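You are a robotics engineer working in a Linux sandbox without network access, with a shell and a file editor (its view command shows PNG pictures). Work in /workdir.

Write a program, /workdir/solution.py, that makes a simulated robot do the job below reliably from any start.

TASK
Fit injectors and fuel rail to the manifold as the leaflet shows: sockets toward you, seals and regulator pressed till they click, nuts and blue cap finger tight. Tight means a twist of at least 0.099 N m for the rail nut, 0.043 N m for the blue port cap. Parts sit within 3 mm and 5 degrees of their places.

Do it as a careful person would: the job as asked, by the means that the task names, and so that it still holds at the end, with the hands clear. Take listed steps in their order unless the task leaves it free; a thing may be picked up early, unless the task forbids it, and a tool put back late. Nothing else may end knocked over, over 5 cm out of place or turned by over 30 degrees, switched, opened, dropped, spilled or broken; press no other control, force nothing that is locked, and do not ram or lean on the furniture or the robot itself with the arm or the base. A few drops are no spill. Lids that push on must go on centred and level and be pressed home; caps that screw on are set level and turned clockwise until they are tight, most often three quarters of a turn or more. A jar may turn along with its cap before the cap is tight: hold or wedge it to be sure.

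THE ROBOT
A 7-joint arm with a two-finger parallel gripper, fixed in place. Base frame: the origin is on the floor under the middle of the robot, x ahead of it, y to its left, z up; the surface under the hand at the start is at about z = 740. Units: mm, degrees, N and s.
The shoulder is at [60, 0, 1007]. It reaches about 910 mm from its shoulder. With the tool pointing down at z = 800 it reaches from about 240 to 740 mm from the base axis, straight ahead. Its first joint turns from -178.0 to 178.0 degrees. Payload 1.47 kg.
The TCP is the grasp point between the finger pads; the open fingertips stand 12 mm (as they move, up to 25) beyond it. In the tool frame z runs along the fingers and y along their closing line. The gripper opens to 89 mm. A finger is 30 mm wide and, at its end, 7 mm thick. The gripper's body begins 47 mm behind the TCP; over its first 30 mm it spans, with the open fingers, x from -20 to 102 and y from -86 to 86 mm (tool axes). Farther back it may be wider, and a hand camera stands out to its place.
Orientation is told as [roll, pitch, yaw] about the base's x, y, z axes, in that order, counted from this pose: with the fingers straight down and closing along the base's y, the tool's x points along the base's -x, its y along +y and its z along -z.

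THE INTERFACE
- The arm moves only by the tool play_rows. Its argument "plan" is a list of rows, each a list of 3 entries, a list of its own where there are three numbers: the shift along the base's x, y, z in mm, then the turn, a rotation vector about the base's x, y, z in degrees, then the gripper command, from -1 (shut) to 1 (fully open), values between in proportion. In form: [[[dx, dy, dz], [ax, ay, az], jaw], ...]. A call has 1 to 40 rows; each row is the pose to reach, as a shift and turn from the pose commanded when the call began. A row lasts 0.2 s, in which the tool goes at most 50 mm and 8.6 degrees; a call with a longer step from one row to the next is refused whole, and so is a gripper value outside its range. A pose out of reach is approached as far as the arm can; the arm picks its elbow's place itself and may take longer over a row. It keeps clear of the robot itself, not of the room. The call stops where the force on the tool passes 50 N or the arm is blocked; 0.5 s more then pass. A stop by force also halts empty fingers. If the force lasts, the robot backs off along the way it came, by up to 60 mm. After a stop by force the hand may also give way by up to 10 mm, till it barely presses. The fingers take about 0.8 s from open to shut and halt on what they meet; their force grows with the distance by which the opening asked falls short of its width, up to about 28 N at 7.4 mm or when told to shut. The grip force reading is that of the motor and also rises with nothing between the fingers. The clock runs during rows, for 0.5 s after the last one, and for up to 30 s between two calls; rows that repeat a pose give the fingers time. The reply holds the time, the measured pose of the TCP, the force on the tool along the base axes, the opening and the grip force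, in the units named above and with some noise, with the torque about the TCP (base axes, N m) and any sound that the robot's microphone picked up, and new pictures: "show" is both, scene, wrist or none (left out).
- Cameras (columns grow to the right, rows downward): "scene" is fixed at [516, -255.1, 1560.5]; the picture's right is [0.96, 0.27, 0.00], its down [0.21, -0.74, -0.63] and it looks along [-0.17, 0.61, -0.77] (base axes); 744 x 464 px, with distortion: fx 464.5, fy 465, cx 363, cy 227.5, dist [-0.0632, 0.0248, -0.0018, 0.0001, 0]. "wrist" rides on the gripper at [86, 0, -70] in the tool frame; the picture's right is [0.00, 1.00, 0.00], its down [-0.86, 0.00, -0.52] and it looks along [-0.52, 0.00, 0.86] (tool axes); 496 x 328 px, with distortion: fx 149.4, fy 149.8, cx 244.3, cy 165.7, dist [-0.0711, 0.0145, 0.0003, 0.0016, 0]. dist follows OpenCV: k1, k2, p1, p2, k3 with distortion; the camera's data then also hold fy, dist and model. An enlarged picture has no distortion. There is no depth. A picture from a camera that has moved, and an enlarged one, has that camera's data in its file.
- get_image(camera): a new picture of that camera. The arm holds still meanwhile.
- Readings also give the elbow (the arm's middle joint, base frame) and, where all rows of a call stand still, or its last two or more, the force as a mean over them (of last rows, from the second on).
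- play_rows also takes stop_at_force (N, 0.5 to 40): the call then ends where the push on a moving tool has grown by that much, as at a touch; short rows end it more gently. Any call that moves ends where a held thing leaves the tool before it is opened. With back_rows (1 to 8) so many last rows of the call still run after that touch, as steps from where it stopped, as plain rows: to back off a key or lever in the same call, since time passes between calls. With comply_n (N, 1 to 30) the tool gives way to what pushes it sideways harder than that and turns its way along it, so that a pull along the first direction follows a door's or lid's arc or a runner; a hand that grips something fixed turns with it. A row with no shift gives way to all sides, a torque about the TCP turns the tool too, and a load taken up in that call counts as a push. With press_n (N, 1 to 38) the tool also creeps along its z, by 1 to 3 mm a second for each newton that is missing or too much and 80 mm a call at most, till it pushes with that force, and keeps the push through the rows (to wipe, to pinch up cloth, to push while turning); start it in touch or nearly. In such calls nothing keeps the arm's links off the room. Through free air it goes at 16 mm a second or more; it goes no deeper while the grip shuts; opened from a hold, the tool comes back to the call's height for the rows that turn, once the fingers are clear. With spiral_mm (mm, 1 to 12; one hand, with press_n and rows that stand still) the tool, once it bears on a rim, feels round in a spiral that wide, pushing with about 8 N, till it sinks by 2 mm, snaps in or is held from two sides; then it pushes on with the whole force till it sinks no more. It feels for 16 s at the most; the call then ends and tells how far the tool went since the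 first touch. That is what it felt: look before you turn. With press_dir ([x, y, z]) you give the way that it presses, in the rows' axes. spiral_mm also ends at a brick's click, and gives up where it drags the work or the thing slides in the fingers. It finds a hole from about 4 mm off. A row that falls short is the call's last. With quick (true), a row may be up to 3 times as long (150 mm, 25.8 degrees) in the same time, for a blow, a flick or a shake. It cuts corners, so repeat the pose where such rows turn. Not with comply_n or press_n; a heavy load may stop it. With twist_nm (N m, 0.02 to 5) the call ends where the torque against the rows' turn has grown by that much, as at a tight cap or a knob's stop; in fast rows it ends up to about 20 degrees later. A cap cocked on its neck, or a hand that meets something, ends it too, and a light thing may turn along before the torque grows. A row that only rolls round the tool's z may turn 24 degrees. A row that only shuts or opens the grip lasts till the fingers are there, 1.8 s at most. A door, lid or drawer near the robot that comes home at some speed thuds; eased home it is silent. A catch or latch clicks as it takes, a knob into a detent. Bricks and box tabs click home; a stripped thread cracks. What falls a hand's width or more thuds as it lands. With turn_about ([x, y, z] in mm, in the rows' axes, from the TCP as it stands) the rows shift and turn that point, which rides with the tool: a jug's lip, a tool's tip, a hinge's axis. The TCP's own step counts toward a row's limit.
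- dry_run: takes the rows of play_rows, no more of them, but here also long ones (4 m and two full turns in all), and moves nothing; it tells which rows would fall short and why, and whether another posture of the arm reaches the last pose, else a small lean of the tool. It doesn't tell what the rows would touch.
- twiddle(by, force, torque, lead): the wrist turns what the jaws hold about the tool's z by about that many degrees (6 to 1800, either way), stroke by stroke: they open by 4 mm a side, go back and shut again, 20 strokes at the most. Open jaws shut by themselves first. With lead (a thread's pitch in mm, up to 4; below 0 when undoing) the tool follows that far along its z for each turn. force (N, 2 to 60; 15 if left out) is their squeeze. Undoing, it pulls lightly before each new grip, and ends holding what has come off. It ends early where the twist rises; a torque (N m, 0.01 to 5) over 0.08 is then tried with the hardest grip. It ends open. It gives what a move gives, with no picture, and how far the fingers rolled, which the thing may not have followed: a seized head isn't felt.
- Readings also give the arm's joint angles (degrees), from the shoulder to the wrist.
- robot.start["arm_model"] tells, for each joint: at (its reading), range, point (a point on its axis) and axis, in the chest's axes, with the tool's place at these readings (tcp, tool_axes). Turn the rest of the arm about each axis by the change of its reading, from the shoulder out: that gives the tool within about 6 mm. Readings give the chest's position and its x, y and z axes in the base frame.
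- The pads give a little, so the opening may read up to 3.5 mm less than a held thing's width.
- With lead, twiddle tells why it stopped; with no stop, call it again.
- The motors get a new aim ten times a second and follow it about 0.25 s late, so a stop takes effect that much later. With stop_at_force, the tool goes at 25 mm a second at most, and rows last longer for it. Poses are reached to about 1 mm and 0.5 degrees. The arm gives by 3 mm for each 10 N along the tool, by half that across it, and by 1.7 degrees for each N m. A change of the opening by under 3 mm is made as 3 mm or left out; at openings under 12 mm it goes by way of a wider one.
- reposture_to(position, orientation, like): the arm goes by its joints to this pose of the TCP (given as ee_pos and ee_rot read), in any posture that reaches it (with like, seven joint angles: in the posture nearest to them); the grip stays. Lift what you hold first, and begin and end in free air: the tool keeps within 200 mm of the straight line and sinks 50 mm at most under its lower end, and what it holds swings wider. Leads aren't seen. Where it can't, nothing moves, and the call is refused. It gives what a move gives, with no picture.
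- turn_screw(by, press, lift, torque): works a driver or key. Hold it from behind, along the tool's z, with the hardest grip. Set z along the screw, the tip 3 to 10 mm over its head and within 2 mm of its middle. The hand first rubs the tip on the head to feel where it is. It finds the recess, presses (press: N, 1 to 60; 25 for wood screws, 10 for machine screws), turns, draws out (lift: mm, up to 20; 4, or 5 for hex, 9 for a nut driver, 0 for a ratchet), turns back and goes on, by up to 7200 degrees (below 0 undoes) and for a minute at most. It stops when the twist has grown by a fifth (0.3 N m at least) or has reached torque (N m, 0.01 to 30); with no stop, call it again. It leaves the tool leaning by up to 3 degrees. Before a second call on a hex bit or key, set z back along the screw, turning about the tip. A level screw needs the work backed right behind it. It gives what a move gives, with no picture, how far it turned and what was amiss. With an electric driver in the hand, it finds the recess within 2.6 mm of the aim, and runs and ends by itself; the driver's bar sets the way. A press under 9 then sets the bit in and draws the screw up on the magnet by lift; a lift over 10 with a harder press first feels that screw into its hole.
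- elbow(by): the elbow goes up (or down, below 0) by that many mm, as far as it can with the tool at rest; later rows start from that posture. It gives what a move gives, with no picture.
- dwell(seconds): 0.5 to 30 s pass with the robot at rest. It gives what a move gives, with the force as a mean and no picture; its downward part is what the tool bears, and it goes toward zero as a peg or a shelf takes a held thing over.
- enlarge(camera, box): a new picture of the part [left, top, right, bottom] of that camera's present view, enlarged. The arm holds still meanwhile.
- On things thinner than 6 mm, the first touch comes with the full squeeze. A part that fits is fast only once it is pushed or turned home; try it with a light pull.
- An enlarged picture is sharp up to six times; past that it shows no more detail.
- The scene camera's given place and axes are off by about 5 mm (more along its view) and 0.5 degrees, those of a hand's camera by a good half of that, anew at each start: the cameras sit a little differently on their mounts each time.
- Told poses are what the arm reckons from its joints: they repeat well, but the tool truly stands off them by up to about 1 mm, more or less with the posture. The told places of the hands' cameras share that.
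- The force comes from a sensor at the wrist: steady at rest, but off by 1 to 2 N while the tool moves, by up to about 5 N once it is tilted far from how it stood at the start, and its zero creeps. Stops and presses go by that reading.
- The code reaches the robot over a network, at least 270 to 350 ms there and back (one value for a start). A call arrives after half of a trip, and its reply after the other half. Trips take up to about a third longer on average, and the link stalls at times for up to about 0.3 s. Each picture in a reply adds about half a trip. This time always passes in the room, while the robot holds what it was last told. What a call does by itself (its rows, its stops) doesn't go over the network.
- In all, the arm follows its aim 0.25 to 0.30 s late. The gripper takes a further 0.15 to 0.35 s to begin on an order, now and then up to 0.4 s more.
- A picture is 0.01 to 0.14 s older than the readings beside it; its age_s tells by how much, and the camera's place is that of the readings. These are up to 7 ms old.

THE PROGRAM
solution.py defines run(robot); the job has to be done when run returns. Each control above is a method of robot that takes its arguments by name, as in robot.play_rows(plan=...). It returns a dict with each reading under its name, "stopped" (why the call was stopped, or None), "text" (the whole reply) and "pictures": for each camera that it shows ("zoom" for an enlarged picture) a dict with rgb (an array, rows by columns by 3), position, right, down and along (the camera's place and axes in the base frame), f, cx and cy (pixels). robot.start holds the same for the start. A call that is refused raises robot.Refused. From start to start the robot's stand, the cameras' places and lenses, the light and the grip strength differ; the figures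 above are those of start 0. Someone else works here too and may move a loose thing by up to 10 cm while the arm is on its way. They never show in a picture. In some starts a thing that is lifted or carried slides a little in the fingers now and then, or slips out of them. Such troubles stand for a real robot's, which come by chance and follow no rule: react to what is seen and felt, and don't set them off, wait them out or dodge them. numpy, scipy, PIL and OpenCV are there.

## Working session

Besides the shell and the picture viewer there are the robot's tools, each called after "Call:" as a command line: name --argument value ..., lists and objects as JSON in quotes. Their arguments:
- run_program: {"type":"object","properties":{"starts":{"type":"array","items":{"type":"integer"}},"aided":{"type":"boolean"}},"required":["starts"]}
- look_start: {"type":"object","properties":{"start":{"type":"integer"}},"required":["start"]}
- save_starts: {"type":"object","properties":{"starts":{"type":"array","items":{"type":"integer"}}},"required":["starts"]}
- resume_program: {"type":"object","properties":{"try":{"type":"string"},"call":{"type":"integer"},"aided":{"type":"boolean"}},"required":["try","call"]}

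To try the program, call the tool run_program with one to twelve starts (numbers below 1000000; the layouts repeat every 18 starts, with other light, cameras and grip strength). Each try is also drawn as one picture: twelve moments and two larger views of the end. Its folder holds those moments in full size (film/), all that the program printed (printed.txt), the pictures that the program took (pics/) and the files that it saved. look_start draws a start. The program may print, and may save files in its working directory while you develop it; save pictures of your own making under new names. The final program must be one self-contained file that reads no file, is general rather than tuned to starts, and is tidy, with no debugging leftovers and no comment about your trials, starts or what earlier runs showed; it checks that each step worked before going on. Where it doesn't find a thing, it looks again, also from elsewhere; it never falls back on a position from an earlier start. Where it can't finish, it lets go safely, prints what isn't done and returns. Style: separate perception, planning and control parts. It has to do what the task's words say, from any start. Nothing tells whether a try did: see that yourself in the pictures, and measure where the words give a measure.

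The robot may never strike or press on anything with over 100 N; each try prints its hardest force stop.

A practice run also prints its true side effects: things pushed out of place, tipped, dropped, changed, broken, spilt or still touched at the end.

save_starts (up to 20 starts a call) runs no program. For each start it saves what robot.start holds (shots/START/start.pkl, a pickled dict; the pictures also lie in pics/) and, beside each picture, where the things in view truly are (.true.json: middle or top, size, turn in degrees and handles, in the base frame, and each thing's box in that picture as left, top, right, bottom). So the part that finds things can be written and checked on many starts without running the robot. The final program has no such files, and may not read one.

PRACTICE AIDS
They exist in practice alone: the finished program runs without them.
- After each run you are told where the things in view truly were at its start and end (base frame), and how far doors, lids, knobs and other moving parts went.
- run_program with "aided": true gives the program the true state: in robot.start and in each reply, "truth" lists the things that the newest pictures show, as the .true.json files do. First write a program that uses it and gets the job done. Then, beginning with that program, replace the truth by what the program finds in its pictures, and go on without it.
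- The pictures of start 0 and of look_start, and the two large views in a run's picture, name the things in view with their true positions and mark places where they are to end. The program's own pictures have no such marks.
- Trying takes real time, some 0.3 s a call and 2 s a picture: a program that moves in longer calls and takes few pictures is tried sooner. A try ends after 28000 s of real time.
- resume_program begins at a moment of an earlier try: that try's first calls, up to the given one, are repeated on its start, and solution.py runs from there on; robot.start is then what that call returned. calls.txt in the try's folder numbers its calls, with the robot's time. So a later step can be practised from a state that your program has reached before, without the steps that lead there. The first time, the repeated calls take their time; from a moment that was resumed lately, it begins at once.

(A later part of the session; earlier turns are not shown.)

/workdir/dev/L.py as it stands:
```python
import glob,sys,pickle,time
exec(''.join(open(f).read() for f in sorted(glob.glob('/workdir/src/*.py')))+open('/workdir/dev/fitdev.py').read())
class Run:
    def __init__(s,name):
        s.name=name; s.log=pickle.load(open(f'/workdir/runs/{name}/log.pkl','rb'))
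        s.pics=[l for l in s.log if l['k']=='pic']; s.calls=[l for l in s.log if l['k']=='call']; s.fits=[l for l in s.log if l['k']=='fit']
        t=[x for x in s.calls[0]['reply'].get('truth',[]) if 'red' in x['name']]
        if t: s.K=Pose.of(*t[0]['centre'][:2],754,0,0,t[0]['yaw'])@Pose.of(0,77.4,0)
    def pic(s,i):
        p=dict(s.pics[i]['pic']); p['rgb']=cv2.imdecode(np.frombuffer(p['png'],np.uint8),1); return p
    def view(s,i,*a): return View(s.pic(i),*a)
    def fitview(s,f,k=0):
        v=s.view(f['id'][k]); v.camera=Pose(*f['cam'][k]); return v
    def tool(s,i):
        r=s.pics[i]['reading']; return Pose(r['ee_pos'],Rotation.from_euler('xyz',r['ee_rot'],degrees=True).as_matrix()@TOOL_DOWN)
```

```bash
cd /workdir; cat src/60_fitter.py; cat dev/build.sh dev/hook.py dev/drop.py dev/x7.py dev/ed.py
```

```text
class Fitter:
    """Works through the leaflet's steps, checking each."""

    TRIES = 12
    SEATING_FORCE, PRESSING_FORCE = 9.0, 45.0
    LOOKOUT = (0, -70, 280)
    LOOKING_HEADINGS = (90, 45, 135)
    # Where the camera is calibrated from: heading, distance, pitch and roll of the tool, and its shift.
    CALIBRATION_VIEWS = [
        (90, 200, 0, 0, (0, -90, 0)), (90, 200, 0, 0, (-100, -50, 0)), (90, 200, 0, 0, (100, -50, 0)),
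        (90, 220, 0, 0, (0, 0, 0)), (180, 220, 0, 0, (0, 0, 0)), (180, 80, 0, 0, (0, 0, 0)),
        (90, 80, 0, 0, (0, 0, 0)), (0, 80, 0, 0, (0, 0, 0)), (0, 145, 0, 20, (0, 0, 0)),
        (0, 145, 0, -20, (0, 0, 0)), (0, 145, 22, 0, (0, 0, 0)), (0, 220, 0, 0, (0, 0, 0)),
    ]
    # Rounds of the search for loose parts: the tool's place and heading, and the middles of the patches looked at.
    SEARCH_ROUNDS = [
        [((230, -60, 260), 90, [(230, 0)]), ((0, -60, 260), 90, [(0, 0)]), ((-230, -60, 260), 90, [(-230, 0)])],
        [((-330, -90, 260), 90, [(-460, -70), (-300, -150)]), ((0, -90, 260), 90, [(0, -150)]),
         ((330, -90, 260), 90, [(440, 20)])],
        [((200, 0, 260), 0, [(260, 140), (200, -80)]), ((-200, -20, 260), 180, [(-260, 140), (-200, -80)])],
    ]

    def __init__(self, robot):
        self.arm = Arm(robot)
        self.eyes = Eyes(self.arm)
        self.bench = None
        self.undone, self.targets = list(SLOTS), {}
        self.begun, self.baseline = set(), []       # the kinds of part begun, and the board just before the last
        self.load = self.grip = None    # what is held, and how
        self.source = None              # where it stood, if it can be put back there

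    # ---------------------------------------------------------------- getting about

    @property
    def points(self):
        return hand_points(self.arm.opening, self.load)

    def facing_kit(self, place, heading=90.0):
        return Pose(self.bench.manifold @ place, tool_axes(self.bench.manifold.heading + heading))

    def travel(self, goal):
        if self.arm.contorted:
            lookout = self.facing_kit(self.LOOKOUT)
            with suppress(Mishap):
                self.arm.move(leaned_into_reach(self.arm.goal.at_height(lookout.place[2])))
            self.arm.swing_to(lookout)
        self.arm.move(*self.bench.route(self.arm.goal, goal, self.points))

    def withdraw(self):
        self.arm.move(self.bench.lifted(self.arm.goal, self.points), step=15.0)

    # ---------------------------------------------------------------- finding things

    def overviews(self):
        """Views to find the kit in: the scene camera's, then both cameras' with the arm at one bearing after another."""
        yield self.eyes.whole("scene")
        for angle in (0, 50, -50, 100, -100):
            if self.bench:
                self.withdraw()
            self.arm.swing_to(Pose(turn(angle * UP) @ (360, 0, TABLE_HEIGHT + 460), tool_axes(angle, 25)))
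            yield from [self.eyes.whole("scene"), self.eyes.whole("wrist")]

    def find_manifold(self, overview):
        rough = find_kit(overview)
        if rough is None:
            raise Mishap("the kit is not found")
        self.bench = Bench(rough)
        self.arm.swing_to(self.facing_kit(self.LOOKOUT))
        self.arm.set_opening(20)
        view = self.eyes.close_up(rough @ [(x, 0, SEAT_TOP) for x in SEAT_XS], 60)
        sighting = find_seat_row(view, rough)
        if sighting.support < 0.5:
            raise Mishap("the seats are not found")
        self.bench.manifold = sighting.pose
        self.eyes.grey = grey_of(view, sighting.pose)

    def calibrate(self, seat_x):
        """Finds how the hand camera truly sits, by looking at one seat from all round."""
        seat, views = self.bench.manifold @ Pose.of(seat_x, 0, SEAT_TOP), []
        for heading, distance, pitch, roll, shift in self.CALIBRATION_VIEWS:
            axes = tool_axes(seat.heading + heading, pitch, roll)
            tool = Pose(seat @ shift - distance * axes[:, 2], axes)
            if in_reach(tool):
                self.arm.move(tool)
                views.append(self.eyes.close_up(seat.place, 32))
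        mount, place, count = calibrate_mount(views, seat)
        if count < 8:
            raise Mishap("the seat is not seen clearly enough to calibrate the camera")
        self.eyes.mount, rough = mount, self.bench.manifold.shifted(place - seat.place)
        self.travel(self.facing_kit(self.LOOKOUT))
        view = self.eyes.close_up(rough @ [(x, 0, SEAT_TOP) for x in SEAT_XS], 25)
        self.bench.manifold = locate(view, SEAT_ROW, [rough], (5, 5, 0), (3, 3, 0, 0, 0, 2)).pose

    def patch_views(self, stations):
        """Views from each station, with the middle of the patch that each shows."""
        views = {}
        for place, heading, patches in stations:
            self.travel(leaned_into_reach(self.facing_kit(place, heading)))
            for middle in (self.bench.manifold @ Pose.of(*patch) for patch in patches):
                corners = middle @ [(x, y, 0) for x in (-180, 180) for y in (-155, 155)]
                views[self.eyes.close_up(corners)] = middle
        return views

    def survey(self):
        """Looks the board over for standing parts; while any is missing, also for fallen ones, and farther afield.

        A part that has fallen, or is on the manifold, is believed the more, the more its spot has changed of late.
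        """
        bench, candidates, doubtful, pairs = self.bench, [], list(self.bench.wanted), []
        blocked = bench.screen(things=[*bench.fitted.values(), *bench.perched])
        for views in map(self.patch_views, self.SEARCH_ROUNDS):
            pairs = pairs or list(zip(views, self.baseline))
            for fallen in (False, True):
                for part, (view, middle) in itertools.product(doubtful, views.items()):
                    reposes = part.fallen if fallen else part.standing
                    for sighting in find_loose(view, middle, part, reposes, bench.manifold, blocked):
                        thing = Thing(part, sighting.pose)
                        if fallen or bench.on_manifold(thing):
                            sighting.evidence *= novelty(pairs, thing.skin)
                        candidates.append((thing, sighting))
                doubtful = bench.take_stock(candidates)
                if not doubtful:
                    return

    def look_twice(self, points, axes, height=30.0):
        """Close views of the points from two sides."""
        views, top = [], np.append(points[:, :2].mean(0), points[:, 2].max())
        for station in self.bench.stations(top, axes, self.points, height):
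            self.travel(station)
            views.append(self.eyes.close_up(points, 10))
        return views

    def measure_slot(self, slot):
        """Where the part is to end, from the landmarks round its place."""
        manifold, blocked, places = self.bench.manifold, self.bench.screen(), []
        for mark in slot.marks:
            guess = manifold @ Pose(mark)
            for heading in self.LOOKING_HEADINGS:
                around = guess @ circle(15, 12 * (slot.part is INJECTOR), 8)[0]
                views = self.look_twice(around, tool_axes(manifold.heading + heading))
                rough = locate(views[0], slot.landmark, [guess], (6, 6, 0), blocked=blocked)
                sighting = refine(views, slot.landmark, rough.pose, (3, 3, 2, 0, 0, 0), blocked)
                if sighting.support > LEAST_SUPPORT:
                    places.append(manifold.inverse() @ sighting.pose.place)
                    break
            else:
                raise Mishap(f"the place for {slot.name} is not seen")
        shift = np.mean(places, 0) - np.mean(slot.marks, 0)
        return manifold @ Pose.of(*(slot.home + shift), rz=bearing(places[-1] - places[0]))

    def examine(self, thing, axes):
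        """The thing as a close look near its last known pose shows it; None if it is not seen there."""
        part, blocked = thing.part, self.bench.screen(without=thing)
        views = self.look_twice(thing.skin, axes, 90.0 if part is RAIL else 30.0)
        if thing.slot:
            sighting = measure(views, part, find_on_slot(views[0], thing.slot, thing.pose, blocked), blocked, True)
        else:
            sighting = recognise(views, part, thing.face, self.bench.manifold, blocked)
        return thing.seen_at(sighting.pose) if sighting else None

    def track_down(self, thing, grip=None):
        """Brings a loose thing's pose up to date, looking first from the side of the grip that is meant for it."""
        sides = [tool_axes(self.bench.manifold.heading + heading) for heading in self.LOOKING_HEADINGS]
        for axes in ([grip.tool.axes, sides[1]] if grip and thing.part is not RAIL else sides):
            seen = self.examine(thing, axes)
            if seen and self.bench.has_room_for(seen, without=thing):
                thing.pose = seen.pose
                return
        self.bench.doubt(thing, 0.2)
        raise Mishap(f"the {thing.part.name} is not where it was seen")

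    def inspect(self, slot):
        """Makes sure that the part rests in its place."""
        thing, askew = self.bench.fitted[slot], None
        thing.pose = self.targets[slot].raised(slot.rest)
        for heading in self.LOOKING_HEADINGS:
            seen = self.examine(thing, tool_axes(self.bench.manifold.heading + heading))
            if seen and seen.sits_at(thing.pose):
                return
            askew = askew or seen
        del self.bench.fitted[slot]
        self.bench.loose += [thing] if askew else []
        raise Mishap(f"{slot.name} does not sit in its place")

    def still_holds(self):
        """Whether the load is still between the fingers; notes how it has slid."""
        load, skin = self.load, self.load.skin
        if not (self.arm.squeezing or load.part.soft):
            return False
        view = self.eyes.close_up(self.arm.pose @ skin[(skin[:, 0] > -25) & (skin[:, 0] < 105)], 6)
        sighting = locate_load(view, self.arm.pose, load.part, load.pose, self.arm.opening)
        if sighting.support > LEAST_SUPPORT:
            load.pose = sighting.pose
        return sighting.support > LEAST_SUPPORT or self.arm.squeezing

    # ---------------------------------------------------------------- handling parts

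    def grasp(self, thing, grip):
        part, bench = thing.part, self.bench
        self.arm.set_opening(grip.opening)
        bench.failed_tools.append(grip.tool)
        self.travel(bench.lifted(grip.tool, self.points))
        if self.arm.touch(grip.tool, step=5.0) and self.arm.pose.place[2] > grip.tool.place[2] + 2:
            raise Mishap(f"the fingers met something over the {part.name}")
        self.arm.set_opening(grip.width - 4 if part.soft else 0)
        if not (self.arm.squeezing and part.width / 2 < self.arm.opening < grip.width + 2.5):
            self.arm.set_opening(grip.opening)
            bench.doubt(thing, 0.6)
            raise Mishap(f"the fingers missed the {part.name}")
        bench.failed_tools.pop()
        bench.loose.remove(thing)
        self.load, self.grip = thing.held_by(self.arm.pose), grip
        self.lift()

    def lift(self):
        if self.arm.touch(self.arm.goal.raised(20), force=15.0, step=5.0):
            raise Mishap(f"the {self.let_go().part.name} does not come up with the hand")

    def lower(self, rest, entry, force=0.0):
        """Brings the load to rest at this pose; it starts to go on `entry` above it. Gives how high it stays."""
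        self.travel((rest @ self.load.pose.inverse()).raised(entry + 16))
        if not self.still_holds():
            raise Mishap(f"the {self.load.part.name} has slipped out of the fingers")
        tool = rest @ self.load.pose.inverse()
        self.arm.move(tool.raised(entry + 4), step=6.0)
        if not self.arm.feel_down(tool.raised(-25), force):
            raise Mishap(f"the {self.load.part.name} finds nothing to rest on")
        return (self.arm.pose @ self.load.pose).place[2] - rest.place[2]

    def let_go(self, slot=None):
        """Opens the fingers, and gives the thing as it was left."""
        thing = Thing(self.load.part, self.arm.pose @ self.load.pose, slot)
        self.arm.set_opening(self.grip.width + FINGER_ROOM)
        self.load = None
        return thing

    def put_down(self):
        """Puts the load back where it stood, or else on a spare spot."""
        rest, self.source = self.source or self.bench.plan_parking(self.load, self.grip.width), None
        self.bench.failed_tools.append(rest @ self.load.pose.inverse())
        self.lower(rest, 16.0)
        self.bench.failed_tools.pop()
        self.bench.loose.append(self.let_go())
        self.arm.move(self.arm.goal @ Pose.of(z=-70), step=15.0)
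        self.withdraw()

    def rescue(self, thing):
        """Takes a thing that has tumbled or is hemmed in to a spare spot, and stands it up there if it can."""
        grip, self.source = self.bench.plan_rescue(thing), None
        if not grip:
            self.bench.doubt(thing, 0.6)
        self.grasp(thing, required(grip, f"grip the {thing.part.name}"))
        self.put_down()

    def pick_up(self, slot):
        """Takes a part up, once it stands on its foot and has been looked at from the side of its grip."""
        level = isinstance(slot.fastening, Thread)
        for _ in range(10):
            thing = self.bench.choose(slot.part)
            self.arm.set_opening(slot.part.width + FINGER_ROOM)
            meant = self.bench.plan_grip(thing, level)
            self.track_down(thing, meant)
            grip = self.bench.plan_grip(thing, level)
            if not grip:
                self.rescue(thing)
            elif meant:
                self.source = thing.pose
                return self.grasp(thing, grip)
        raise Mishap(f"the {slot.part.name} does not stay on its foot")

    def set_in(self, slot):
        rest = self.bench.plan_setting(self.targets[slot].raised(slot.rest), self.load, self.grip.opening)
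        self.arm.clicked = False
        if not any(-8 < self.lower(rest, slot.entry - slot.rest, self.SEATING_FORCE) < 2.4 for _ in range(2)):
            raise Mishap(f"{slot.name} does not go in")

    def press_home(self, slot):
        self.arm.set_opening(slot.fastening.opening)
        tool = self.bench.plan_press(self.bench.fitted[slot], slot.fastening)
        self.travel(tool.raised(6))
        if self.arm.touch(tool.raised(-8)) and not self.arm.clicked:
            self.arm.push(self.PRESSING_FORCE)
        self.arm.move(tool.raised(8), step=5.0)
        if not self.arm.clicked:
            self.bench.loose.append(self.bench.fitted.pop(slot))
            raise Mishap(f"{slot.name} does not click")

    def screw_home(self, slot):
        """Turns the load till it is tight. If that comes too soon or not at all, takes it off again."""
        thread, start, turned, tight = slot.fastening, self.arm.goal, 0.0, False
        whole_way = 360 * slot.rest / thread.pitch
        for _ in range(int(whole_way / 720) + 3):
            self.arm.move(start.raised(-slot.rest * min(turned / whole_way, 1)), step=5.0)
            angle, tight = self.arm.twiddle(720, thread)
            turned += angle
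            if tight:
                break
        if not tight or turned < whole_way - 400:
            for _ in range(2):
                if abs(self.arm.twiddle(-1800, thread)[0]) < 1750:
                    break
            self.lift()
            raise Mishap(f"{slot.name} does not go on its thread as it should")

    # ---------------------------------------------------------------- the job

    def set_up(self):
        for overview, seat_x in zip(self.overviews(), itertools.cycle(reversed(SEAT_XS))):
            with suppress(Mishap):
                self.find_manifold(overview)
                self.calibrate(seat_x)
                return self.survey()
        raise Mishap("the manifold is not found")

    def fit(self, slot):
        if slot.part not in self.begun:
            self.baseline = list(self.patch_views(self.SEARCH_ROUNDS[0]))
            self.begun.add(slot.part)
        if slot not in self.bench.fitted:
            for thing in self.bench.perched:
                self.track_down(thing)
                self.rescue(thing)
            self.targets[slot] = self.measure_slot(slot)
            self.pick_up(slot)
            self.set_in(slot)
            if isinstance(slot.fastening, Thread):
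                self.screw_home(slot)
            self.bench.fitted[slot] = self.let_go(slot)
            self.withdraw()
        if not isinstance(slot.fastening, Thread):
            self.inspect(slot)
        if isinstance(slot.fastening, Snap) and not self.arm.clicked:
            self.press_home(slot)

    def note_loss(self):
        """The load may have dropped on its own slot, or else have struck the injectors while they stand free."""
        slot, last_seen = self.undone[0], self.arm.pose @ self.load.pose
        rest = self.bench.manifold @ Pose(slot.home).raised(slot.rest)
        if np.linalg.norm((last_seen.place - rest.place)[:2]) < 30:
            if isinstance(slot.fastening, Thread):
                self.bench.loose.append(Thing(slot.part, rest, slot))
            else:
                self.bench.fitted[slot] = Thing(slot.part, rest, slot)
        elif any(other.part is RAIL for other in self.undone):
            self.undone = [other for other in SLOTS
                           if other in self.undone or (other.part is INJECTOR and other in self.bench.fitted)]
        self.load = None

    def empty_hand(self):
        if self.load and not self.still_holds():
            self.note_loss()
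        self.withdraw()
        if self.load:
            self.put_down()

    def work(self):
        self.set_up()
        mishaps, upset = Counter(), False
        while self.undone:
            try:
                if upset:
                    self.empty_hand()
                    self.survey()
                    upset = False
                self.fit(self.undone[0])
                self.undone.pop(0)
            except Mishap:
                upset = True
                mishaps[self.undone[0]] += 1
                if mishaps[self.undone[0]] == self.TRIES:
                    raise

    def stand_clear(self):
        """Puts down whatever is held, if need be right where the hand is, and takes the hand away."""
        with suppress(Mishap):
            self.empty_hand()
        with suppress(Mishap):
            if self.load:
                self.arm.touch(self.arm.goal.at_height(TABLE_HEIGHT), step=5.0)
                self.let_go()
            self.travel(self.facing_kit(self.LOOKOUT))


def run(robot):
    fitter = Fitter(robot)
    try:
        fitter.work()
    except Mishap as mishap:
        print(f"Stopped, because {mishap}.")
    finally:
        if fitter.bench:
            fitter.stand_clear()
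        print("Not done: " + ", ".join(slot.name for slot in fitter.undone) if fitter.undone else "All is fitted.")
#!/bin/bash
cd /workdir; if [ "$1" = final ]; then cat src/*.py > solution.py; else cat src/*.py dev/hook.py "$@" > solution.py; fi; python -m py_compile solution.py


# ---------------------------------------------------------------- DEV HOOK
import pickle as _pk, time as _time, traceback as _tb, functools as _ft
np.set_printoptions(suppress=True,precision=2,linewidth=200)
_LOG=[]; _CTX=dict(call=0,t=0,stack=[])
def _pack(pic):
    pic['id']=sum(1 for l in _LOG if l['k']=='pic')
    d={k:v for k,v in pic.items() if k!='rgb'}; d['png']=cv2.imencode('.png',pic['rgb'])[1].tobytes()
    _LOG.append(dict(k='pic',pic=d,call=_CTX['call'],stack=list(_CTX['stack']),reading=_CTX.get('reading')))
_TR=open('trace.txt','w')
def _say(*a): print(f"[{_CTX['call']} {_CTX['t']:.0f}s]"+' '*len(_CTX['stack']),*a,file=_TR,flush=True)
class _Spy:
    def __init__(s,robot):
        s._r=robot; s.Refused=robot.Refused; s.start=robot.start
        _LOG.append(dict(k='call',name='start',kw={},reply={k:v for k,v in robot.start.items() if k!='pictures'},call=0,stack=[]))
        for p in robot.start.get('pictures',{}).values(): _pack(p)
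    def __getattr__(s,name):
        def call(**kw):
            r=getattr(s._r,name)(**kw); _CTX['call']+=1; _CTX['t']=r.get('time',_CTX['t'])
            rep={k:v for k,v in r.items() if k!='pictures'}; B=getattr(_CTX.get('job'),'bench',None)
            if B: rep['K']=(B.manifold.place,B.manifold.axes)
            if 'ee_pos' in r: _CTX['reading']={k:v for k,v in rep.items() if k not in('text','truth')}
            _LOG.append(dict(k='call',name=name,kw=kw,reply=rep,call=_CTX['call'],stack=list(_CTX['stack'])))
            for p in (r.get('pictures') or {}).values(): _pack(p)
            heard=[l for l in r['text'].split('\n') if l.startswith('heard')]
            if heard or (r.get('stopped') and 'as much as was asked' not in r['stopped']): _say('!!',name,heard,(r.get('stopped') or '')[:150])
            return r
        return call
_vinit=View.__init__
def _v(self,picture,*a):
    _vinit(self,picture,*a); self.id=picture.get('id')
View.__init__=_v
def _name(shape):
    for k,v in globals().items():
        if v is shape: return k
        if getattr(v,'shape',None) is shape: return k+'.shape'
    return '?'
_refine=refine
def refine(views,shape,pose,*a,**kw):
    s=_refine(views,shape,pose,*a,**kw)
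    _LOG.append(dict(k='fit',id=[v.id for v in views],cam=[(v.camera.place,v.camera.axes) for v in views],shape=_name(shape),pose=(s.pose.place,s.pose.axes),support=s.support,call=_CTX['call'],stack=list(_CTX['stack'])))
    return s
def _short(x):
    J=_CTX.get('job'); K=getattr(getattr(J,'bench',None),'manifold',None)
    if isinstance(x,Pose):
        p=K.inverse()@x if K is not None and np.linalg.norm(x.place)>400 else x
        return f"P{p.place}h{p.heading:.1f}l{p.lean:.1f}"
    if isinstance(x,Sighting): return f"S({_short(x.pose)},{x.support:.2f},#{x.view.id})"
    if isinstance(x,Grip): return f'G(p{np.degrees(np.arcsin(x.tool.axes[2,0])):.0f},w{x.width:.0f}/{x.opening:.0f})'
    if isinstance(x,Thing): return x.part.name[:3]+_short(x.pose)
    if hasattr(x,'name'): return str(x.name)+(_short(x.pose) if hasattr(x,'pose') and isinstance(x.pose,Pose) else '')
    if isinstance(x,(list,tuple)): return '('+','.join(_short(y) for y in x[:16])+')'
    if isinstance(x,(float,np.floating)): return f'{x:.2f}'
    if isinstance(x,(int,str,bool,type(None),np.bool_)): return str(x)
    if isinstance(x,np.ndarray) and x.size<7: return str(x)
    return type(x).__name__
def _more(J,n):
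    if n=='survey': return ' '.join(t.part.name[:3]+str((J.bench.manifold.inverse()@t.middle).round().astype(int)).replace('  ',' ')+(f'l{t.pose.lean:.0f}' if t.pose.lean>1 else '') for t in J.bench.loose)
    if n in('still_holds','grasp') and J.load: return f"{_short(J.load)} w{J.arm.opening} f{J.arm.reading['grip_force']} J{np.round(J.arm.reading['joint angles']).astype(int)}"
    if n in('measure_slot',): return ''
    return ''
def _trace(cls,quiet=()):
    for n,f in list(vars(cls).items()):
        if callable(f) and not isinstance(f,staticmethod) and not n.startswith('__') and n not in quiet:
            def wrap(n=n,f=f):
                def g(self,*a,**kw):
                    if cls.__name__=='Fitter': _CTX['job']=self
                    _CTX['stack'].append(n)
                    try: r=f(self,*a,**kw)
                    except Exception as e:
                        _CTX['stack'].pop(); _say(n,_short(a),'RAISED',type(e).__name__,str(e)[:100]); raise
                    _CTX['stack'].pop(); _say(n,_short(a),'->',_short(r),_more(self,n)); return r
                return g
            setattr(cls,n,wrap())
_trace(Fitter,quiet=('overviews','lift','facing_kit','travel','look_twice','withdraw','let_go','retry','place','fit','work'))
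_run=run
def run(robot):
    t0=_time.time()
    try: _run(_Spy(robot))
    finally:
        _say('real',round(_time.time()-t0),'s'); _pk.dump(_LOG,open('log.pkl','wb'))

# ---------------------------------------------------------------- DEV: letting go on purpose
import random as _rnd
_rng=_rnd.Random()
def _seed(robot): _rng.seed(repr(robot.start['pictures']['scene']['rgb'][::40,::40].sum()))
def _drop_on(self,goals,distance):
    arm=self.arm; poses=arm._path([g for g in goals for _ in range(2)],36.0)[:36]
    run=np.cumsum(np.linalg.norm(np.diff([arm.aim.place]+[p.place for p in poses],axis=0),axis=1))
    k=min(int(np.searchsorted(run,min(distance,run[-1]))),len(poses)-1); poses=poses[:k+3]
    poses=[p for p in poses if np.linalg.norm(turn_between(arm.aim.axes,p.axes))<155]
    jaw=lambda w:2*w/FULL_OPENING-1
    rows=[[(p.place-arm.aim.place).tolist(),turn_between(arm.aim.axes,p.axes).tolist(),jaw(arm.asked_opening if i<k else self.load.part.width+8)] for i,p in enumerate(poses)]
    rows+=[rows[-1][:2]+[jaw(self.load.part.width+8)]]*3
    arm._call(arm.robot.play_rows,plan=rows); arm.aim=arm.told
    arm._play([arm.aim]*5)
    _say('DROPPED',self.load.part.name,_short(poses[min(k,len(poses)-1)]))
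    raise Mishap('a move was stopped: dev drop')
_travel=Fitter.travel
Fitter.drop_chance=lambda self:0
def _travel_drop(self,goal):
    if self.load and not getattr(self.load,'carried',0):
        self.load.carried=1
        if _rng.random()<self.drop_chance(): _drop_on(self,self.bench.route(self.arm.goal,goal,self.points),_rng.uniform(0,170))
    _travel(self,goal)
Fitter.travel=_travel_drop

# DEV: full job with deliberate drops
_DROPS=Counter()
def _chance(self):
    if 'set_in' not in _CTX['stack']: return 0
    slot=self.undone[0]
    if _DROPS[slot]: return 0
    _DROPS[slot]+=1
    return {SEAL:.25,INJECTOR:.25,SPACER:.4,RAIL:.15,NUT:.5,REGULATOR:.7,CAP:.7}[slot.part]
Fitter.drop_chance=_chance
_run7=run
def run(robot):
    _seed(robot); _run7(robot)
def sub(f,a,b,n=1):
    f='/workdir/src/'+f; s=open(f).read(); assert s.count(a)>=1,(f,a); assert s.count(a)==n,(f,a,s.count(a)); open(f,'w').write(s.replace(a,b))
def between(f,a,b,new):
    f='/workdir/src/'+f; s=open(f).read(); assert s.count(a)==1,(f,a,s.count(a)); i=s.index(a); j=s.index(b,i) if b else len(s); open(f,'w').write(s[:i]+new+s[j:])
```

```bash
cd /workdir; ls runs | tail -30; cat dev/story.py; python dev/story.py 028_start52 2>&1 | cut -c1-220 | head -70
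```

```text
024_start31
024_start32
024_start33
024_start34
024_start35
025_start36
025_start37
025_start38
025_start39
025_start40
025_start41
025_start42
025_start43
026_start0
027_start44
027_start45
027_start46
027_start47
027_start48
027_start49
027_start50
027_start51
028_start52
028_start53
028_start54
028_start55
028_start56
028_start57
028_start58
028_start59
# story.py RUN [from [to]] : the trace without the routine, with the truth of things out of their usual places
exec(open('/workdir/dev/L.py').read())
R=Run(sys.argv[1]); a=int(sys.argv[2]) if len(sys.argv)>2 else 0; b=int(sys.argv[3]) if len(sys.argv)>3 else 10**6
USUAL=np.array([(-269,-49+50*i,36) for i in range(4)]+[(-264,-55+50*i,36) for i in range(4)]+[(-207,-49+50*i,6) for i in range(4)]+[(207,-49,5),(207,1,5),(205,50,15),(205,100,15),(258,-15,7),(262,75,26),(0,-78,23)]
  +[(x,0,64) for x in SEAT_XS]+[(x,-6,88) for x in SEAT_XS]+[(x,26,121) for x in STUD_XS]+[(x,26,146) for x in STUD_XS]+[(-13,13,132),(0,13,132),(136,0,166),(-136,0,153)])
K=Pose(*[c['reply']['K'] for c in R.calls if 'K' in c['reply']][40])
def odd(call):
    seen={}
    for c in R.calls[max(call-9,0):call+1]:
        for x in c['reply'].get('truth') or []:
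            if any(w in x['name'] for w in('manifold','board','leaflet','rag','bag')): continue
            p=K.inverse()@x['centre']
            if np.linalg.norm(USUAL-p,axis=1).min()>(16 if 'red' in x['name'] else 5) or x.get('tilt',0)>3: seen[(x['name'].split()[-1][:3],*(p/5).round())]=f"{x['name'].split()[-1][:3]}({p[0]:.0f},{p[1]:.0f},{p[2]:.0f})t{x.get('tilt')}y{wrapped(x.get('yaw',0)-K.heading):.0f}"
    return ' '.join(seen.values())
last=None
for l in open(f'/workdir/runs/{sys.argv[1]}/trace.txt'):
    m=re.match(r'\[(\d+) (\d+)s\] *(.*)',l.strip()); call=int(m[1]); s=m[3]
    if not a<=call<=b: continue
    if re.match(r'patch_views|measure_slot.*->|empty_hand.*->|set_in|pick_up|track_down.*->|inspect.*->|note_loss|press_home.*->|still_holds \(\) -> True|rescue.*->|calibrate|find_manifold|set_up',s) or 'dev drop' in s or "thud" in s or "snap" in s: continue
    if s.startswith('survey'):
        odds=[t for t in re.findall(r'\w+\[[^\]]*\](?:l\d+)?',s.split('None')[-1]) if 'l' in t.split(']')[1] or np.linalg.norm(USUAL[:,:2]-np.array(re.findall(r'-?\d+',t)[:2],float),axis=1).min()>7 and not t.startswith('rai[ 0 -9')]
        s='survey '+' '.join(odds)+'  TRUE '+odd(call)
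    s=re.sub(r'(\d)\.\d+',r'\1',s); s=re.sub(r'\s+',' ',s).replace(',ndarray','').replace('RAISED Mishap','!').replace('P[ ','[').replace('P[','[').replace('.','').replace(' ]',']')
    s=re.sub(r' J\[.*','',s)
    if s.startswith('put_down'): s+=' TRUE '+odd(call+6)
    print(call,s[:200])
35 survey TRUE 
50 examine (sea[-206 -49 0]h-0l0) -> sea[-206 -49 -0]h-0l0
54 grasp (sea[-206 -49 -0]h-0l0,G(p0,w22/34)) -> None sea[0 0 31]h-180l179 w18 f3
56 DROPPED seal [-132 -4 111]h70l179
57 still_holds () -> False sea[0 0 31]h-180l179 w17 f0
64 survey rai[ -1 -91 23] TRUE sea(-126,1,67)t64y-88
68 examine (sea[-125 -0 58]h-0l0) -> None
72 examine (sea[-125 -0 58]h-0l0) -> None
76 examine (sea[-125 -0 58]h-0l0) -> None
76 inspect (seal 1) ! seal 1 does not sit in its place
83 survey TRUE sea(-126,1,67)t64y-88
92 examine (sea[-130 1 61]h-0l0) -> None
96 examine (sea[-130 1 61]h-0l0) -> None
96 track_down (sea[-130 1 61]h-0l0,G(p0,w22/34)) ! the seal is not where it was seen
117 survey sea[-182 -275 -3]l90 TRUE sea(-126,1,67)t64y-88
125 examine (sea[-206 0 0]h-0l0) -> sea[-206 0 -0]h-0l0
129 grasp (sea[-206 0 -0]h-0l0,G(p0,w22/34)) -> None sea[-0 0 31]h179l179 w18 f2
132 !! play_rows [] stopped in row 3: the held thing left the tool; the commanded pose is now the measured one
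132 lower ([-125 -0 58]h-120l0,3,9) ! a move was stopped: stopped in row 3: the held thing left the tool; the commanded pose is now the me
138 lower ([-206 0 -0]h-0l0,16) -> 0
141 put_down () -> None TRUE sea(-126,1,67)t64y-88
161 survey sea[-103 2 40]l90 TRUE sea(-126,1,67)t64y-88
169 examine (sea[-96 1 40]h-179l90) -> sea[-105 19 81]h0l90
171 grasp (sea[-105 19 81]h0l90,G(p-10,w22/34)) ! the fingers met something over the seal
171 rescue (sea[-105 19 81]h0l90) ! the fingers met something over the seal
192 survey sea[-103 1 39]l90 TRUE sea(-126,1,67)t64y-90
200 examine (sea[-96 1 39]h-177l90) -> sea[-105 4 63]h0l90
204 examine (sea[-96 1 39]h-177l90) -> sea[-105 -10 7]h-179l89
208 examine (sea[-96 1 39]h-177l90) -> None
208 track_down (sea[-96 1 39]h-177l90,None) ! the seal is not where it was seen
229 survey sea[-116 -255 -3]l90 TRUE sea(-126,1,67)t64y-90
237 examine (sea[-205 0 0]h-0l0) -> sea[-205 -0 -0]h-0l0
240 !! play_rows [] stopped in row 1: the held thing left the tool; the commanded pose is now the measured one
241 !! play_rows [] stopped in row 4: the held thing left the tool; the commanded pose is now the measured one
242 grasp (sea[-205 -0 -0]h-0l0,G(p0,w22/34)) ! the fingers missed the seal
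263 survey sea[-116 -255 -3]l90 TRUE sea(-126,1,67)t64y-90
271 examine (sea[-206 -0 0]h-0l0) -> sea[-206 -0 -0]h-0l0
275 grasp (sea[-206 -0 -0]h-0l0,G(p0,w22/34)) -> None sea[-0 -0 30]h-0l179 w18 f3
278 !! play_rows [] stopped in row 4: the held thing left the tool; the commanded pose is now the measured one
278 lower ([-125 -0 58]h60l0,3,9) ! a move was stopped: stopped in row 4: the held thing left the tool; the commanded pose is now the me
284 lower ([-206 -0 -0]h-0l0,16) -> -4
287 put_down () -> None TRUE sea(-126,1,68)t64y-91
307 survey sea[-115 -255 -3]l90 TRUE sea(-126,1,68)t64y-91
315 examine (sea[-206 -0 0]h-0l0) -> sea[-206 -1 -0]h-0l0
319 grasp (sea[-206 -1 -0]h-0l0,G(p0,w22/34)) -> None sea[-0 0 31]h-0l179 w18 f2
327 lower ([-125 -0 58]h60l0,3,9) -> 8
335 lower ([-125 -0 58]h60l0,3,9) -> 8
341 lower ([-206 -1 -0]h-0l0,16) -> -5
344 put_down () -> None TRUE sea(-126,1,68)t62y-93 sea(-207,-1,12)t3y15
364 survey sea[-182 -275 -3]l90 TRUE sea(-126,1,68)t62y-93
372 examine (sea[-207 -1 0]h-0l0) -> sea[-208 -1 -0]h-0l0
376 grasp (sea[-208 -1 -0]h-0l0,G(p0,w22/34)) -> None sea[0 0 31]h-0l179 w18 f1
384 lower ([-125 -0 58]h60l0,3,9) -> 8
393 lower ([-125 -0 58]h60l0,3,9) -> 8
399 lower ([-208 -1 -0]h-0l0,16) -> -3
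402 put_down () -> None TRUE sea(-125,1,67)t63y-97 sea(-209,-1,11)t1y15
422 survey sea[-125 1 67]l180 TRUE sea(-125,1,67)t63y-97
430 examine (sea[-124 0 73]h180l180) -> None
434 examine (sea[-124 0 73]h180l180) -> None
438 examine (sea[-124 0 73]h180l180) -> None
438 track_down (sea[-124 0 73]h180l180,None) ! the seal is not where it was seen
459 survey sea[-116 -255 -3]l90 TRUE sea(-125,1,67)t63y-97
467 examine (sea[-208 -1 0]h-0l0) -> sea[-209 -1 -0]h-0l0
471 grasp (sea[-209 -1 -0]h-0l0,G(p0,w22/34)) -> None sea[0 0 30]h0l179 w18 f2
479 lower ([-125 -0 58]h60l0,3,9) -> 5
488 lower ([-125 -0 58]h60l0,3,9) -> 5
494 lower ([-209 -1 -0]h-0l0,16) -> -4
497 put_down () -> None TRUE sea(-125,1,67)t61y-99 sea(-211,-1,14)t4y16
498 stand_clear () -> None
498 real 2561 s
```

```bash
cd /workdir; cat dev/t19.py; cat dev/L.py; cat dev/man.py
```

```text
# close-look recognition on the odd examines of aided runs: t19.py k n run...
exec(open('/workdir/dev/man.py').read())
ORDER=[SEAL,INJECTOR,SPACER,RAIL,NUT,REGULATOR,CAP]; KEY={'sea':'seal','inj':'yellow','spa':'spacer','nut':'nut','reg':'regul','blu':'cap'}
USUAL=np.array([(-264,-49+50*i) for i in range(4)]+[(-207,-49+50*i) for i in range(4)]+[(207,-49),(207,1),(205,50),(205,100),(258,-15),(262,75)])
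def cases(name):
    R,K,mount,grey=setup(name); seen=set()
    for l in open(f'/workdir/runs/{name}/trace.txt'):
        m=re.match(r'\[(\d+) \d+s\] *examine \((\w+)P\[([^\]]*)\]h(\S+)l([\d.]+),ndarray\) -> (\w+)',l)
        if not m or m[2]=='rai': continue
        n=int(m[1]); p=np.array(m[3].split(),float); part=[q for q in ORDER if q.name[:3]==m[2]][0]; lean=float(m[5])
        if lean<1 and np.linalg.norm(USUAL-p[:2],axis=1).min()<4: continue
        if m[6]!='None' and any(np.linalg.norm(p-s.home)<4 for s in SLOTS if s.part is part): continue
        key=(m[2],*(p/12).round(),round(lean/30))
        if key in seen: continue
        seen.add(key); ids=[i for i,q in enumerate(R.pics) if n-2<=q['call']<=n]
        if len(ids)!=2: continue
        views=[R.view(i,mount,grey) for i in ids]
        # the point that both pictures are centred on
        rays=[(v.camera.place,v.camera.axes@unit(np.append((np.array(v.rgb.shape[1::-1])/2-v.centre)/v.focal,1))) for v in views]
        A=sum(np.eye(3)-np.outer(d,d) for o,d in rays); mid=np.linalg.solve(A,sum((np.eye(3)-np.outer(d,d))@o for o,d in rays))
        if np.linalg.norm(mid-K@p)>part.top/2+6: mid=K@p+(part.top/2*UP if lean<20 else 0)
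        T=[x for c in R.calls[max(n-25,0):n+1] for x in c['reply'].get('truth') or [] if KEY[m[2]] in x['name'] and 'centre' in x]
        T=[x for x in T if np.linalg.norm((x['centre']-mid)[:2])<20 and abs(x['centre'][2]-mid[2])<25][-1:]
        B=Bench(K); B.fitted={s:Thing(s.part,K@Pose(s.home),s) for s in SLOTS if ORDER.index(s.part)<ORDER.index(part)}
        face=Pose(mid+(part.face_height-part.top/2 if lean<20 else part.width/4)*UP,K.axes)
        yield f'{name[1:3]}/{name[-2:]}:{n}',part,views,face,K,B,T[0] if T else None
if __name__=='__main__':
  out=[]
  for name in sys.argv[1:]:
    for tag,part,views,face,K,B,T in cases(name):
        t=time.time(); s=recognise(views,part,face,K,B.screen()); th=Thing(part,s.pose) if s else None
        tint=max(tint_match(v,th.skin[None],part.tint).mean() for v in views) if s else 0
        err=np.linalg.norm(th.middle-T['centre']) if s and T else -1
        print(tag,part.name[:3],f"T{T.get('tilt')}" if T else 'x',(K.inverse()@face.place).round().astype(int),f"l{s.pose.lean:.0f} s{s.support:.2f} e{s.evidence:.0f} tint{tint:.2f} err{err:.0f} room{int(bool(B.has_room_for(th,None)))}" if s else None,f'{time.time()-t:.0f}s',flush=True)
import glob,sys,pickle,time
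exec(''.join(open(f).read() for f in sorted(glob.glob('/workdir/src/*.py')))+open('/workdir/dev/fitdev.py').read())
class Run:
    def __init__(s,name):
        s.name=name; s.log=pickle.load(open(f'/workdir/runs/{name}/log.pkl','rb'))
        s.pics=[l for l in s.log if l['k']=='pic']; s.calls=[l for l in s.log if l['k']=='call']; s.fits=[l for l in s.log if l['k']=='fit']
        t=[x for x in s.calls[0]['reply'].get('truth',[]) if 'red' in x['name']]
        if t: s.K=Pose.of(*t[0]['centre'][:2],754,0,0,t[0]['yaw'])@Pose.of(0,77.4,0)
    def pic(s,i):
        p=dict(s.pics[i]['pic']); p['rgb']=cv2.imdecode(np.frombuffer(p['png'],np.uint8),1); return p
    def view(s,i,*a): return View(s.pic(i),*a)
    def fitview(s,f,k=0):
        v=s.view(f['id'][k]); v.camera=Pose(*f['cam'][k]); return v
    def tool(s,i):
        r=s.pics[i]['reading']; return Pose(r['ee_pos'],Rotation.from_euler('xyz',r['ee_rot'],degrees=True).as_matrix()@TOOL_DOWN)
exec(open('/workdir/dev/L.py').read())
def setup(name):
    R=Run(name); f=[f for f in R.fits if f['shape']=='SEAT_ROW'][-1]; K=Pose(*f['pose']); v=R.fitview(f); mount=v.told.inverse()@v.camera
    return R,K,mount,grey_of(v,K)
def wire(v,K,blocks,up=2):
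    im=cv2.resize(np.clip((v.rgb/255.)**.7*270,0,255).astype(np.uint8),None,fx=up,fy=up,interpolation=cv2.INTER_CUBIC)
    for b in blocks:
        if b.radius: s=Shape(Lathe((0,b.z[0]),(b.radius,b.z[0]),(b.radius,b.z[1]),(0,b.z[1]),centre=(b.x[0],b.y[0])))
        else: s=Shape(Prism.box(b.x,b.y,b.z))
        p=projected_outline(v,s,K@b.pose)[1]
        for x,y in (p+.5)*up-.5:
            if 0<=x<im.shape[1] and 0<=y<im.shape[0]: im[int(y),int(x)]=(255,0,255)
    return im
```

```bash
cd /workdir; nproc; ls -d runs/02[78]_* | xargs -n1 basename | xargs -P 8 -I{} sh -c 'OMP_NUM_THREADS=1 timeout 500 python dev/t19.py {} > /tmp/t19_{}.txt 2>&1'; cat /tmp/t19_0*.txt | grep -v None | awk '{$NF=""; print}' | sort -k2,2 -k3,3 | cut -c1-110
```

```text
2
28/55:798 blu T0 [202 -11 15] l0 s0.38 e18 tint0.36 err0 room1 
28/56:691 blu T0 [245 -13 15] l0 s0.47 e36 tint0.37 err1 room1 
27/50:589 inj T0 [-159 -178 33] l0 s0.72 e400 tint0.33 err6 room1 
28/53:384 inj T0 [-241 -183 34] l0 s0.69 e363 tint0.33 err7 room1 
28/55:317 inj T0 [-191 -25 47] l0 s0.70 e375 tint0.33 err6 room1 
28/56:290 inj T0 [-362 -110 34] l0 s0.64 e340 tint0.30 err6 room1 
28/56:250 inj T73 [-226 -21 49] l72 s0.41 e132 tint0.30 err6 room1 
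27/50:573 inj T90 [-224 -20 45] l92 s0.46 e192 tint0.21 err6 room1 
27/51:431 inj T90 [-311 -198 6] l91 s0.44 e214 tint0.12 err7 room1 
27/51:474 inj T90 [-238 -209 3] l90 s0.42 e188 tint0.26 err8 room1 
27/51:582 inj T90 [-108 -198 5] l92 s0.48 e251 tint0.27 err6 room1 
28/53:350 inj T90 [-181 17 21] l91 s0.41 e177 tint0.26 err6 room1 
28/56:270 inj x [-224 -20 50] l72 s0.42 e164 tint0.26 err-1 room1 
27/46:477 nut T0 [-320 -188 2] l0 s0.87 e290 tint0.61 err1 room1 
27/49:474 nut T0 [175 -38 13] l0 s0.81 e254 tint0.41 err2 room1 
27/49:585 nut T0 [-241 -179 2] l0 s0.87 e280 tint0.64 err2 room1 
27/50:831 nut T0 [172 -35 14] l0 s0.72 e211 tint0.31 err1 room1 
28/55:611 nut T0 [214 -57 14] l0 s0.77 e237 tint0.33 err1 room1 
28/56:547 nut T0 [180 10 14] l0 s0.77 e239 tint0.30 err1 room1 
28/56:588 nut T0 [-268 -86 11] l0 s0.87 e279 tint0.54 err2 room1 
28/56:592 nut T0 [-268 -87 11] l0 s0.86 e277 tint0.53 err2 room1 
28/59:484 nut T0 [195 -43 13] l0 s0.77 e240 tint0.31 err1 room1 
27/48:496 nut x [-25 20 53] l90 s0.67 e133 tint0.69 err-1 room1 
27/48:511 nut x [142 -30 51] l86 s0.40 e40 tint0.57 err-1 room1 
27/48:530 nut x [-25 16 53] l90 s0.50 e105 tint0.77 err-1 room1 
27/48:591 nut x [-30 -26 67] l88 s0.38 e39 tint0.61 err-1 room1 
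27/48:615 nut x [25 20 47] l87 s0.59 e127 tint0.71 err-1 room0 
27/50:909 nut x [144 -30 52] l88 s0.41 e45 tint0.55 err-1 room1 
27/51:798 nut x [24 19 49] l90 s0.40 e39 tint0.77 err-1 room0 
27/51:843 nut x [-26 14 55] l87 s0.72 e151 tint0.76 err-1 room0 
27/51:935 nut x [70 10 47] l92 s0.40 e45 tint0.33 err-1 room1 
27/51:981 nut x [158 -25 51] l92 s0.34 e15 tint0.01 err-1 room1 
28/57:689 nut x [-109 -29 67] l87 s0.36 e30 tint0.56 err-1 room1 
28/57:809 nut x [-146 -30 49] l86 s0.38 e36 tint0.52 err-1 room1 
28/57:844 nut x [107 -29 66] l87 s0.40 e42 tint0.59 err-1 room1 
28/57:879 nut x [144 -30 52] l86 s0.35 e32 tint0.57 err-1 room1 
28/53:712 reg T0 [201 37 35] l0 s0.80 e393 tint0.74 err2 room1 
28/55:733 reg T0 [-364 -109 21] l0 s0.76 e381 tint0.72 err1 room1 
28/59:581 reg T0 [188 28 32] l0 s0.85 e478 tint0.79 err2 room1 
28/55:717 reg T38 [-360 -106 22] l38 s0.84 e505 tint0.72 err1 room1 
28/55:702 reg T87 [298 195 17] l87 s0.61 e379 tint0.50 err1 room1 
27/44:176 sea T0 [-95 70 82] l0 s0.72 e293 tint0.66 err1 room1 
27/44:250 sea T0 [-104 70 82] l0 s0.75 e313 tint0.65 err1 room1 
27/46:141 sea T0 [-173 49 16] l0 s0.85 e358 tint0.44 err1 room1 
27/47:147 sea T0 [-196 48 13] l0 s0.88 e401 tint0.63 err1 room1 
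27/47:221 sea T0 [-219 71 15] l0 s0.80 e346 tint0.63 err1 room1 
27/50:433 sea T0 [-241 -178 7] l0 s0.80 e353 tint0.51 err2 room1 
27/50:482 sea T0 [-221 -177 2] l0 s0.81 e358 tint0.55 err1 room1 
27/51:128 sea T0 [-177 57 16] l0 s0.87 e401 tint0.50 err1 room1 
28/54:124 sea T0 [-163 41 14] l0 s0.82 e304 tint0.65 err1 room1 
28/54:166 sea T0 [-227 -35 15] l0 s0.79 e341 tint0.63 err1 room1 
28/54:201 sea T0 [-362 -109 0] l0 s0.69 e272 tint0.53 err1 room1 
28/54:317 sea T0 [-384 -67 0] l0 s0.81 e360 tint0.54 err1 room1 
28/55:225 sea T0 [-360 -108 6] l0 s0.83 e367 tint0.53 err1 room1 
28/55:229 sea T0 [-368 -107 2] l0 s0.78 e336 tint0.54 err1 room1 
28/58:149 sea T0 [-186 50 16] l0 s0.84 e374 tint0.49 err1 room1 
28/58:460 sea T0 [51 1 60] l0 s0.71 e266 tint0.62 err1 room1 
28/59:183 sea T0 [-106 69 73] l0 s0.71 e287 tint0.56 err1 room1 
28/58:207 sea T123 [-235 37 18] l123 s0.68 e241 tint0.56 err2 room1 
28/58:394 sea T123 [-244 37 19] l123 s0.68 e245 tint0.57 err2 room1 
27/50:200 sea T180 [-360 -109 5] l0 s0.58 e198 tint0.54 err1 room1 
27/50:204 sea T180 [-362 -116 0] l180 s0.76 e295 tint0.53 err1 room1 
27/50:232 sea T180 [-361 -108 6] l180 s0.73 e273 tint0.50 err1 room1 
27/50:328 sea T180 [-364 -106 0] l180 s0.68 e247 tint0.54 err1 room1 
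28/54:279 sea T180 [-361 -107 6] l180 s0.69 e250 tint0.58 err1 room1 
28/55:110 sea T180 [-166 33 15] l180 s0.74 e268 tint0.61 err1 room1 
28/55:195 sea T180 [-360 -107 -3] l180 s0.76 e293 tint0.56 err1 room1 
28/52:430 sea T63 [-125 2 76] l63 s0.69 e259 tint0.67 err1 room0 
28/52:68 sea T64 [-126 2 74] l64 s0.52 e159 tint0.69 err1 room0 
28/52:92 sea T64 [-129 3 76] l63 s0.51 e157 tint0.69 err1 room0 
27/50:342 sea T85 [-361 -108 12] l152 s0.34 e38 tint0.50 err16 room1 
27/50:186 sea T90 [-183 34 19] l90 s0.47 e85 tint0.61 err1 room1 
27/50:218 sea T90 [-360 -109 18] l90 s0.67 e190 tint0.57 err2 room1 
27/50:418 sea T90 [-304 -150 5] l90 s0.60 e156 tint0.55 err2 room1 
28/54:231 sea T90 [-201 -182 1] l90 s0.53 e123 tint0.60 err2 room1 
28/55:210 sea T90 [-361 -108 17] l90 s0.63 e180 tint0.58 err0 room1 
27/44:213 sea x [-104 10 46] l90 s0.61 e135 tint0.18 err-1 room1 
27/44:514 sea x [-58 -10 19] l91 s0.37 e42 tint0.60 err-1 room1 
27/50:365 sea x [-344 -104 2] l180 s0.73 e279 tint0.55 err-1 room1 
27/51:64 sea x [-126 1 72] l180 s0.33 e30 tint0.01 err-1 room1 
28/52:169 sea x [-103 3 49] l90 s0.68 e166 tint0.24 err-1 room0 
28/58:244 sea x [-102 4 49] l92 s0.62 e116 tint0.37 err-1 room0 
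28/58:497 sea x [102 5 50] l90 s0.48 e83 tint0.46 err-1 room0 
27/47:396 spa T0 [172 45 30] l0 s0.67 e271 tint0.46 err1 room1 
28/57:448 spa T0 [186 91 35] l0 s0.65 e223 tint0.69 err1 room1 
27/50:749 spa T180 [-159 -174 11] l0 s0.77 e296 tint0.73 err1 room1 
27/51:701 spa T180 [-320 -192 18] l0 s0.73 e269 tint0.80 err1 room1 
27/45:563 spa T27 [-57 41 73] l27 s0.65 e257 tint0.56 err2 room1 
27/50:734 spa T90 [195 37 34] l90 s0.72 e221 tint0.52 err1 room1 
27/51:687 spa T90 [217 34 16] l90 s0.70 e161 tint0.70 err1 room1 
27/45:783 spa x [ 1 112 31] l90 s0.42 e51 tint0.38 err-1 room1 
27/49:394 spa x [214 146 16] l0 s0.78 e350 tint0.59 err-1 room1 
```

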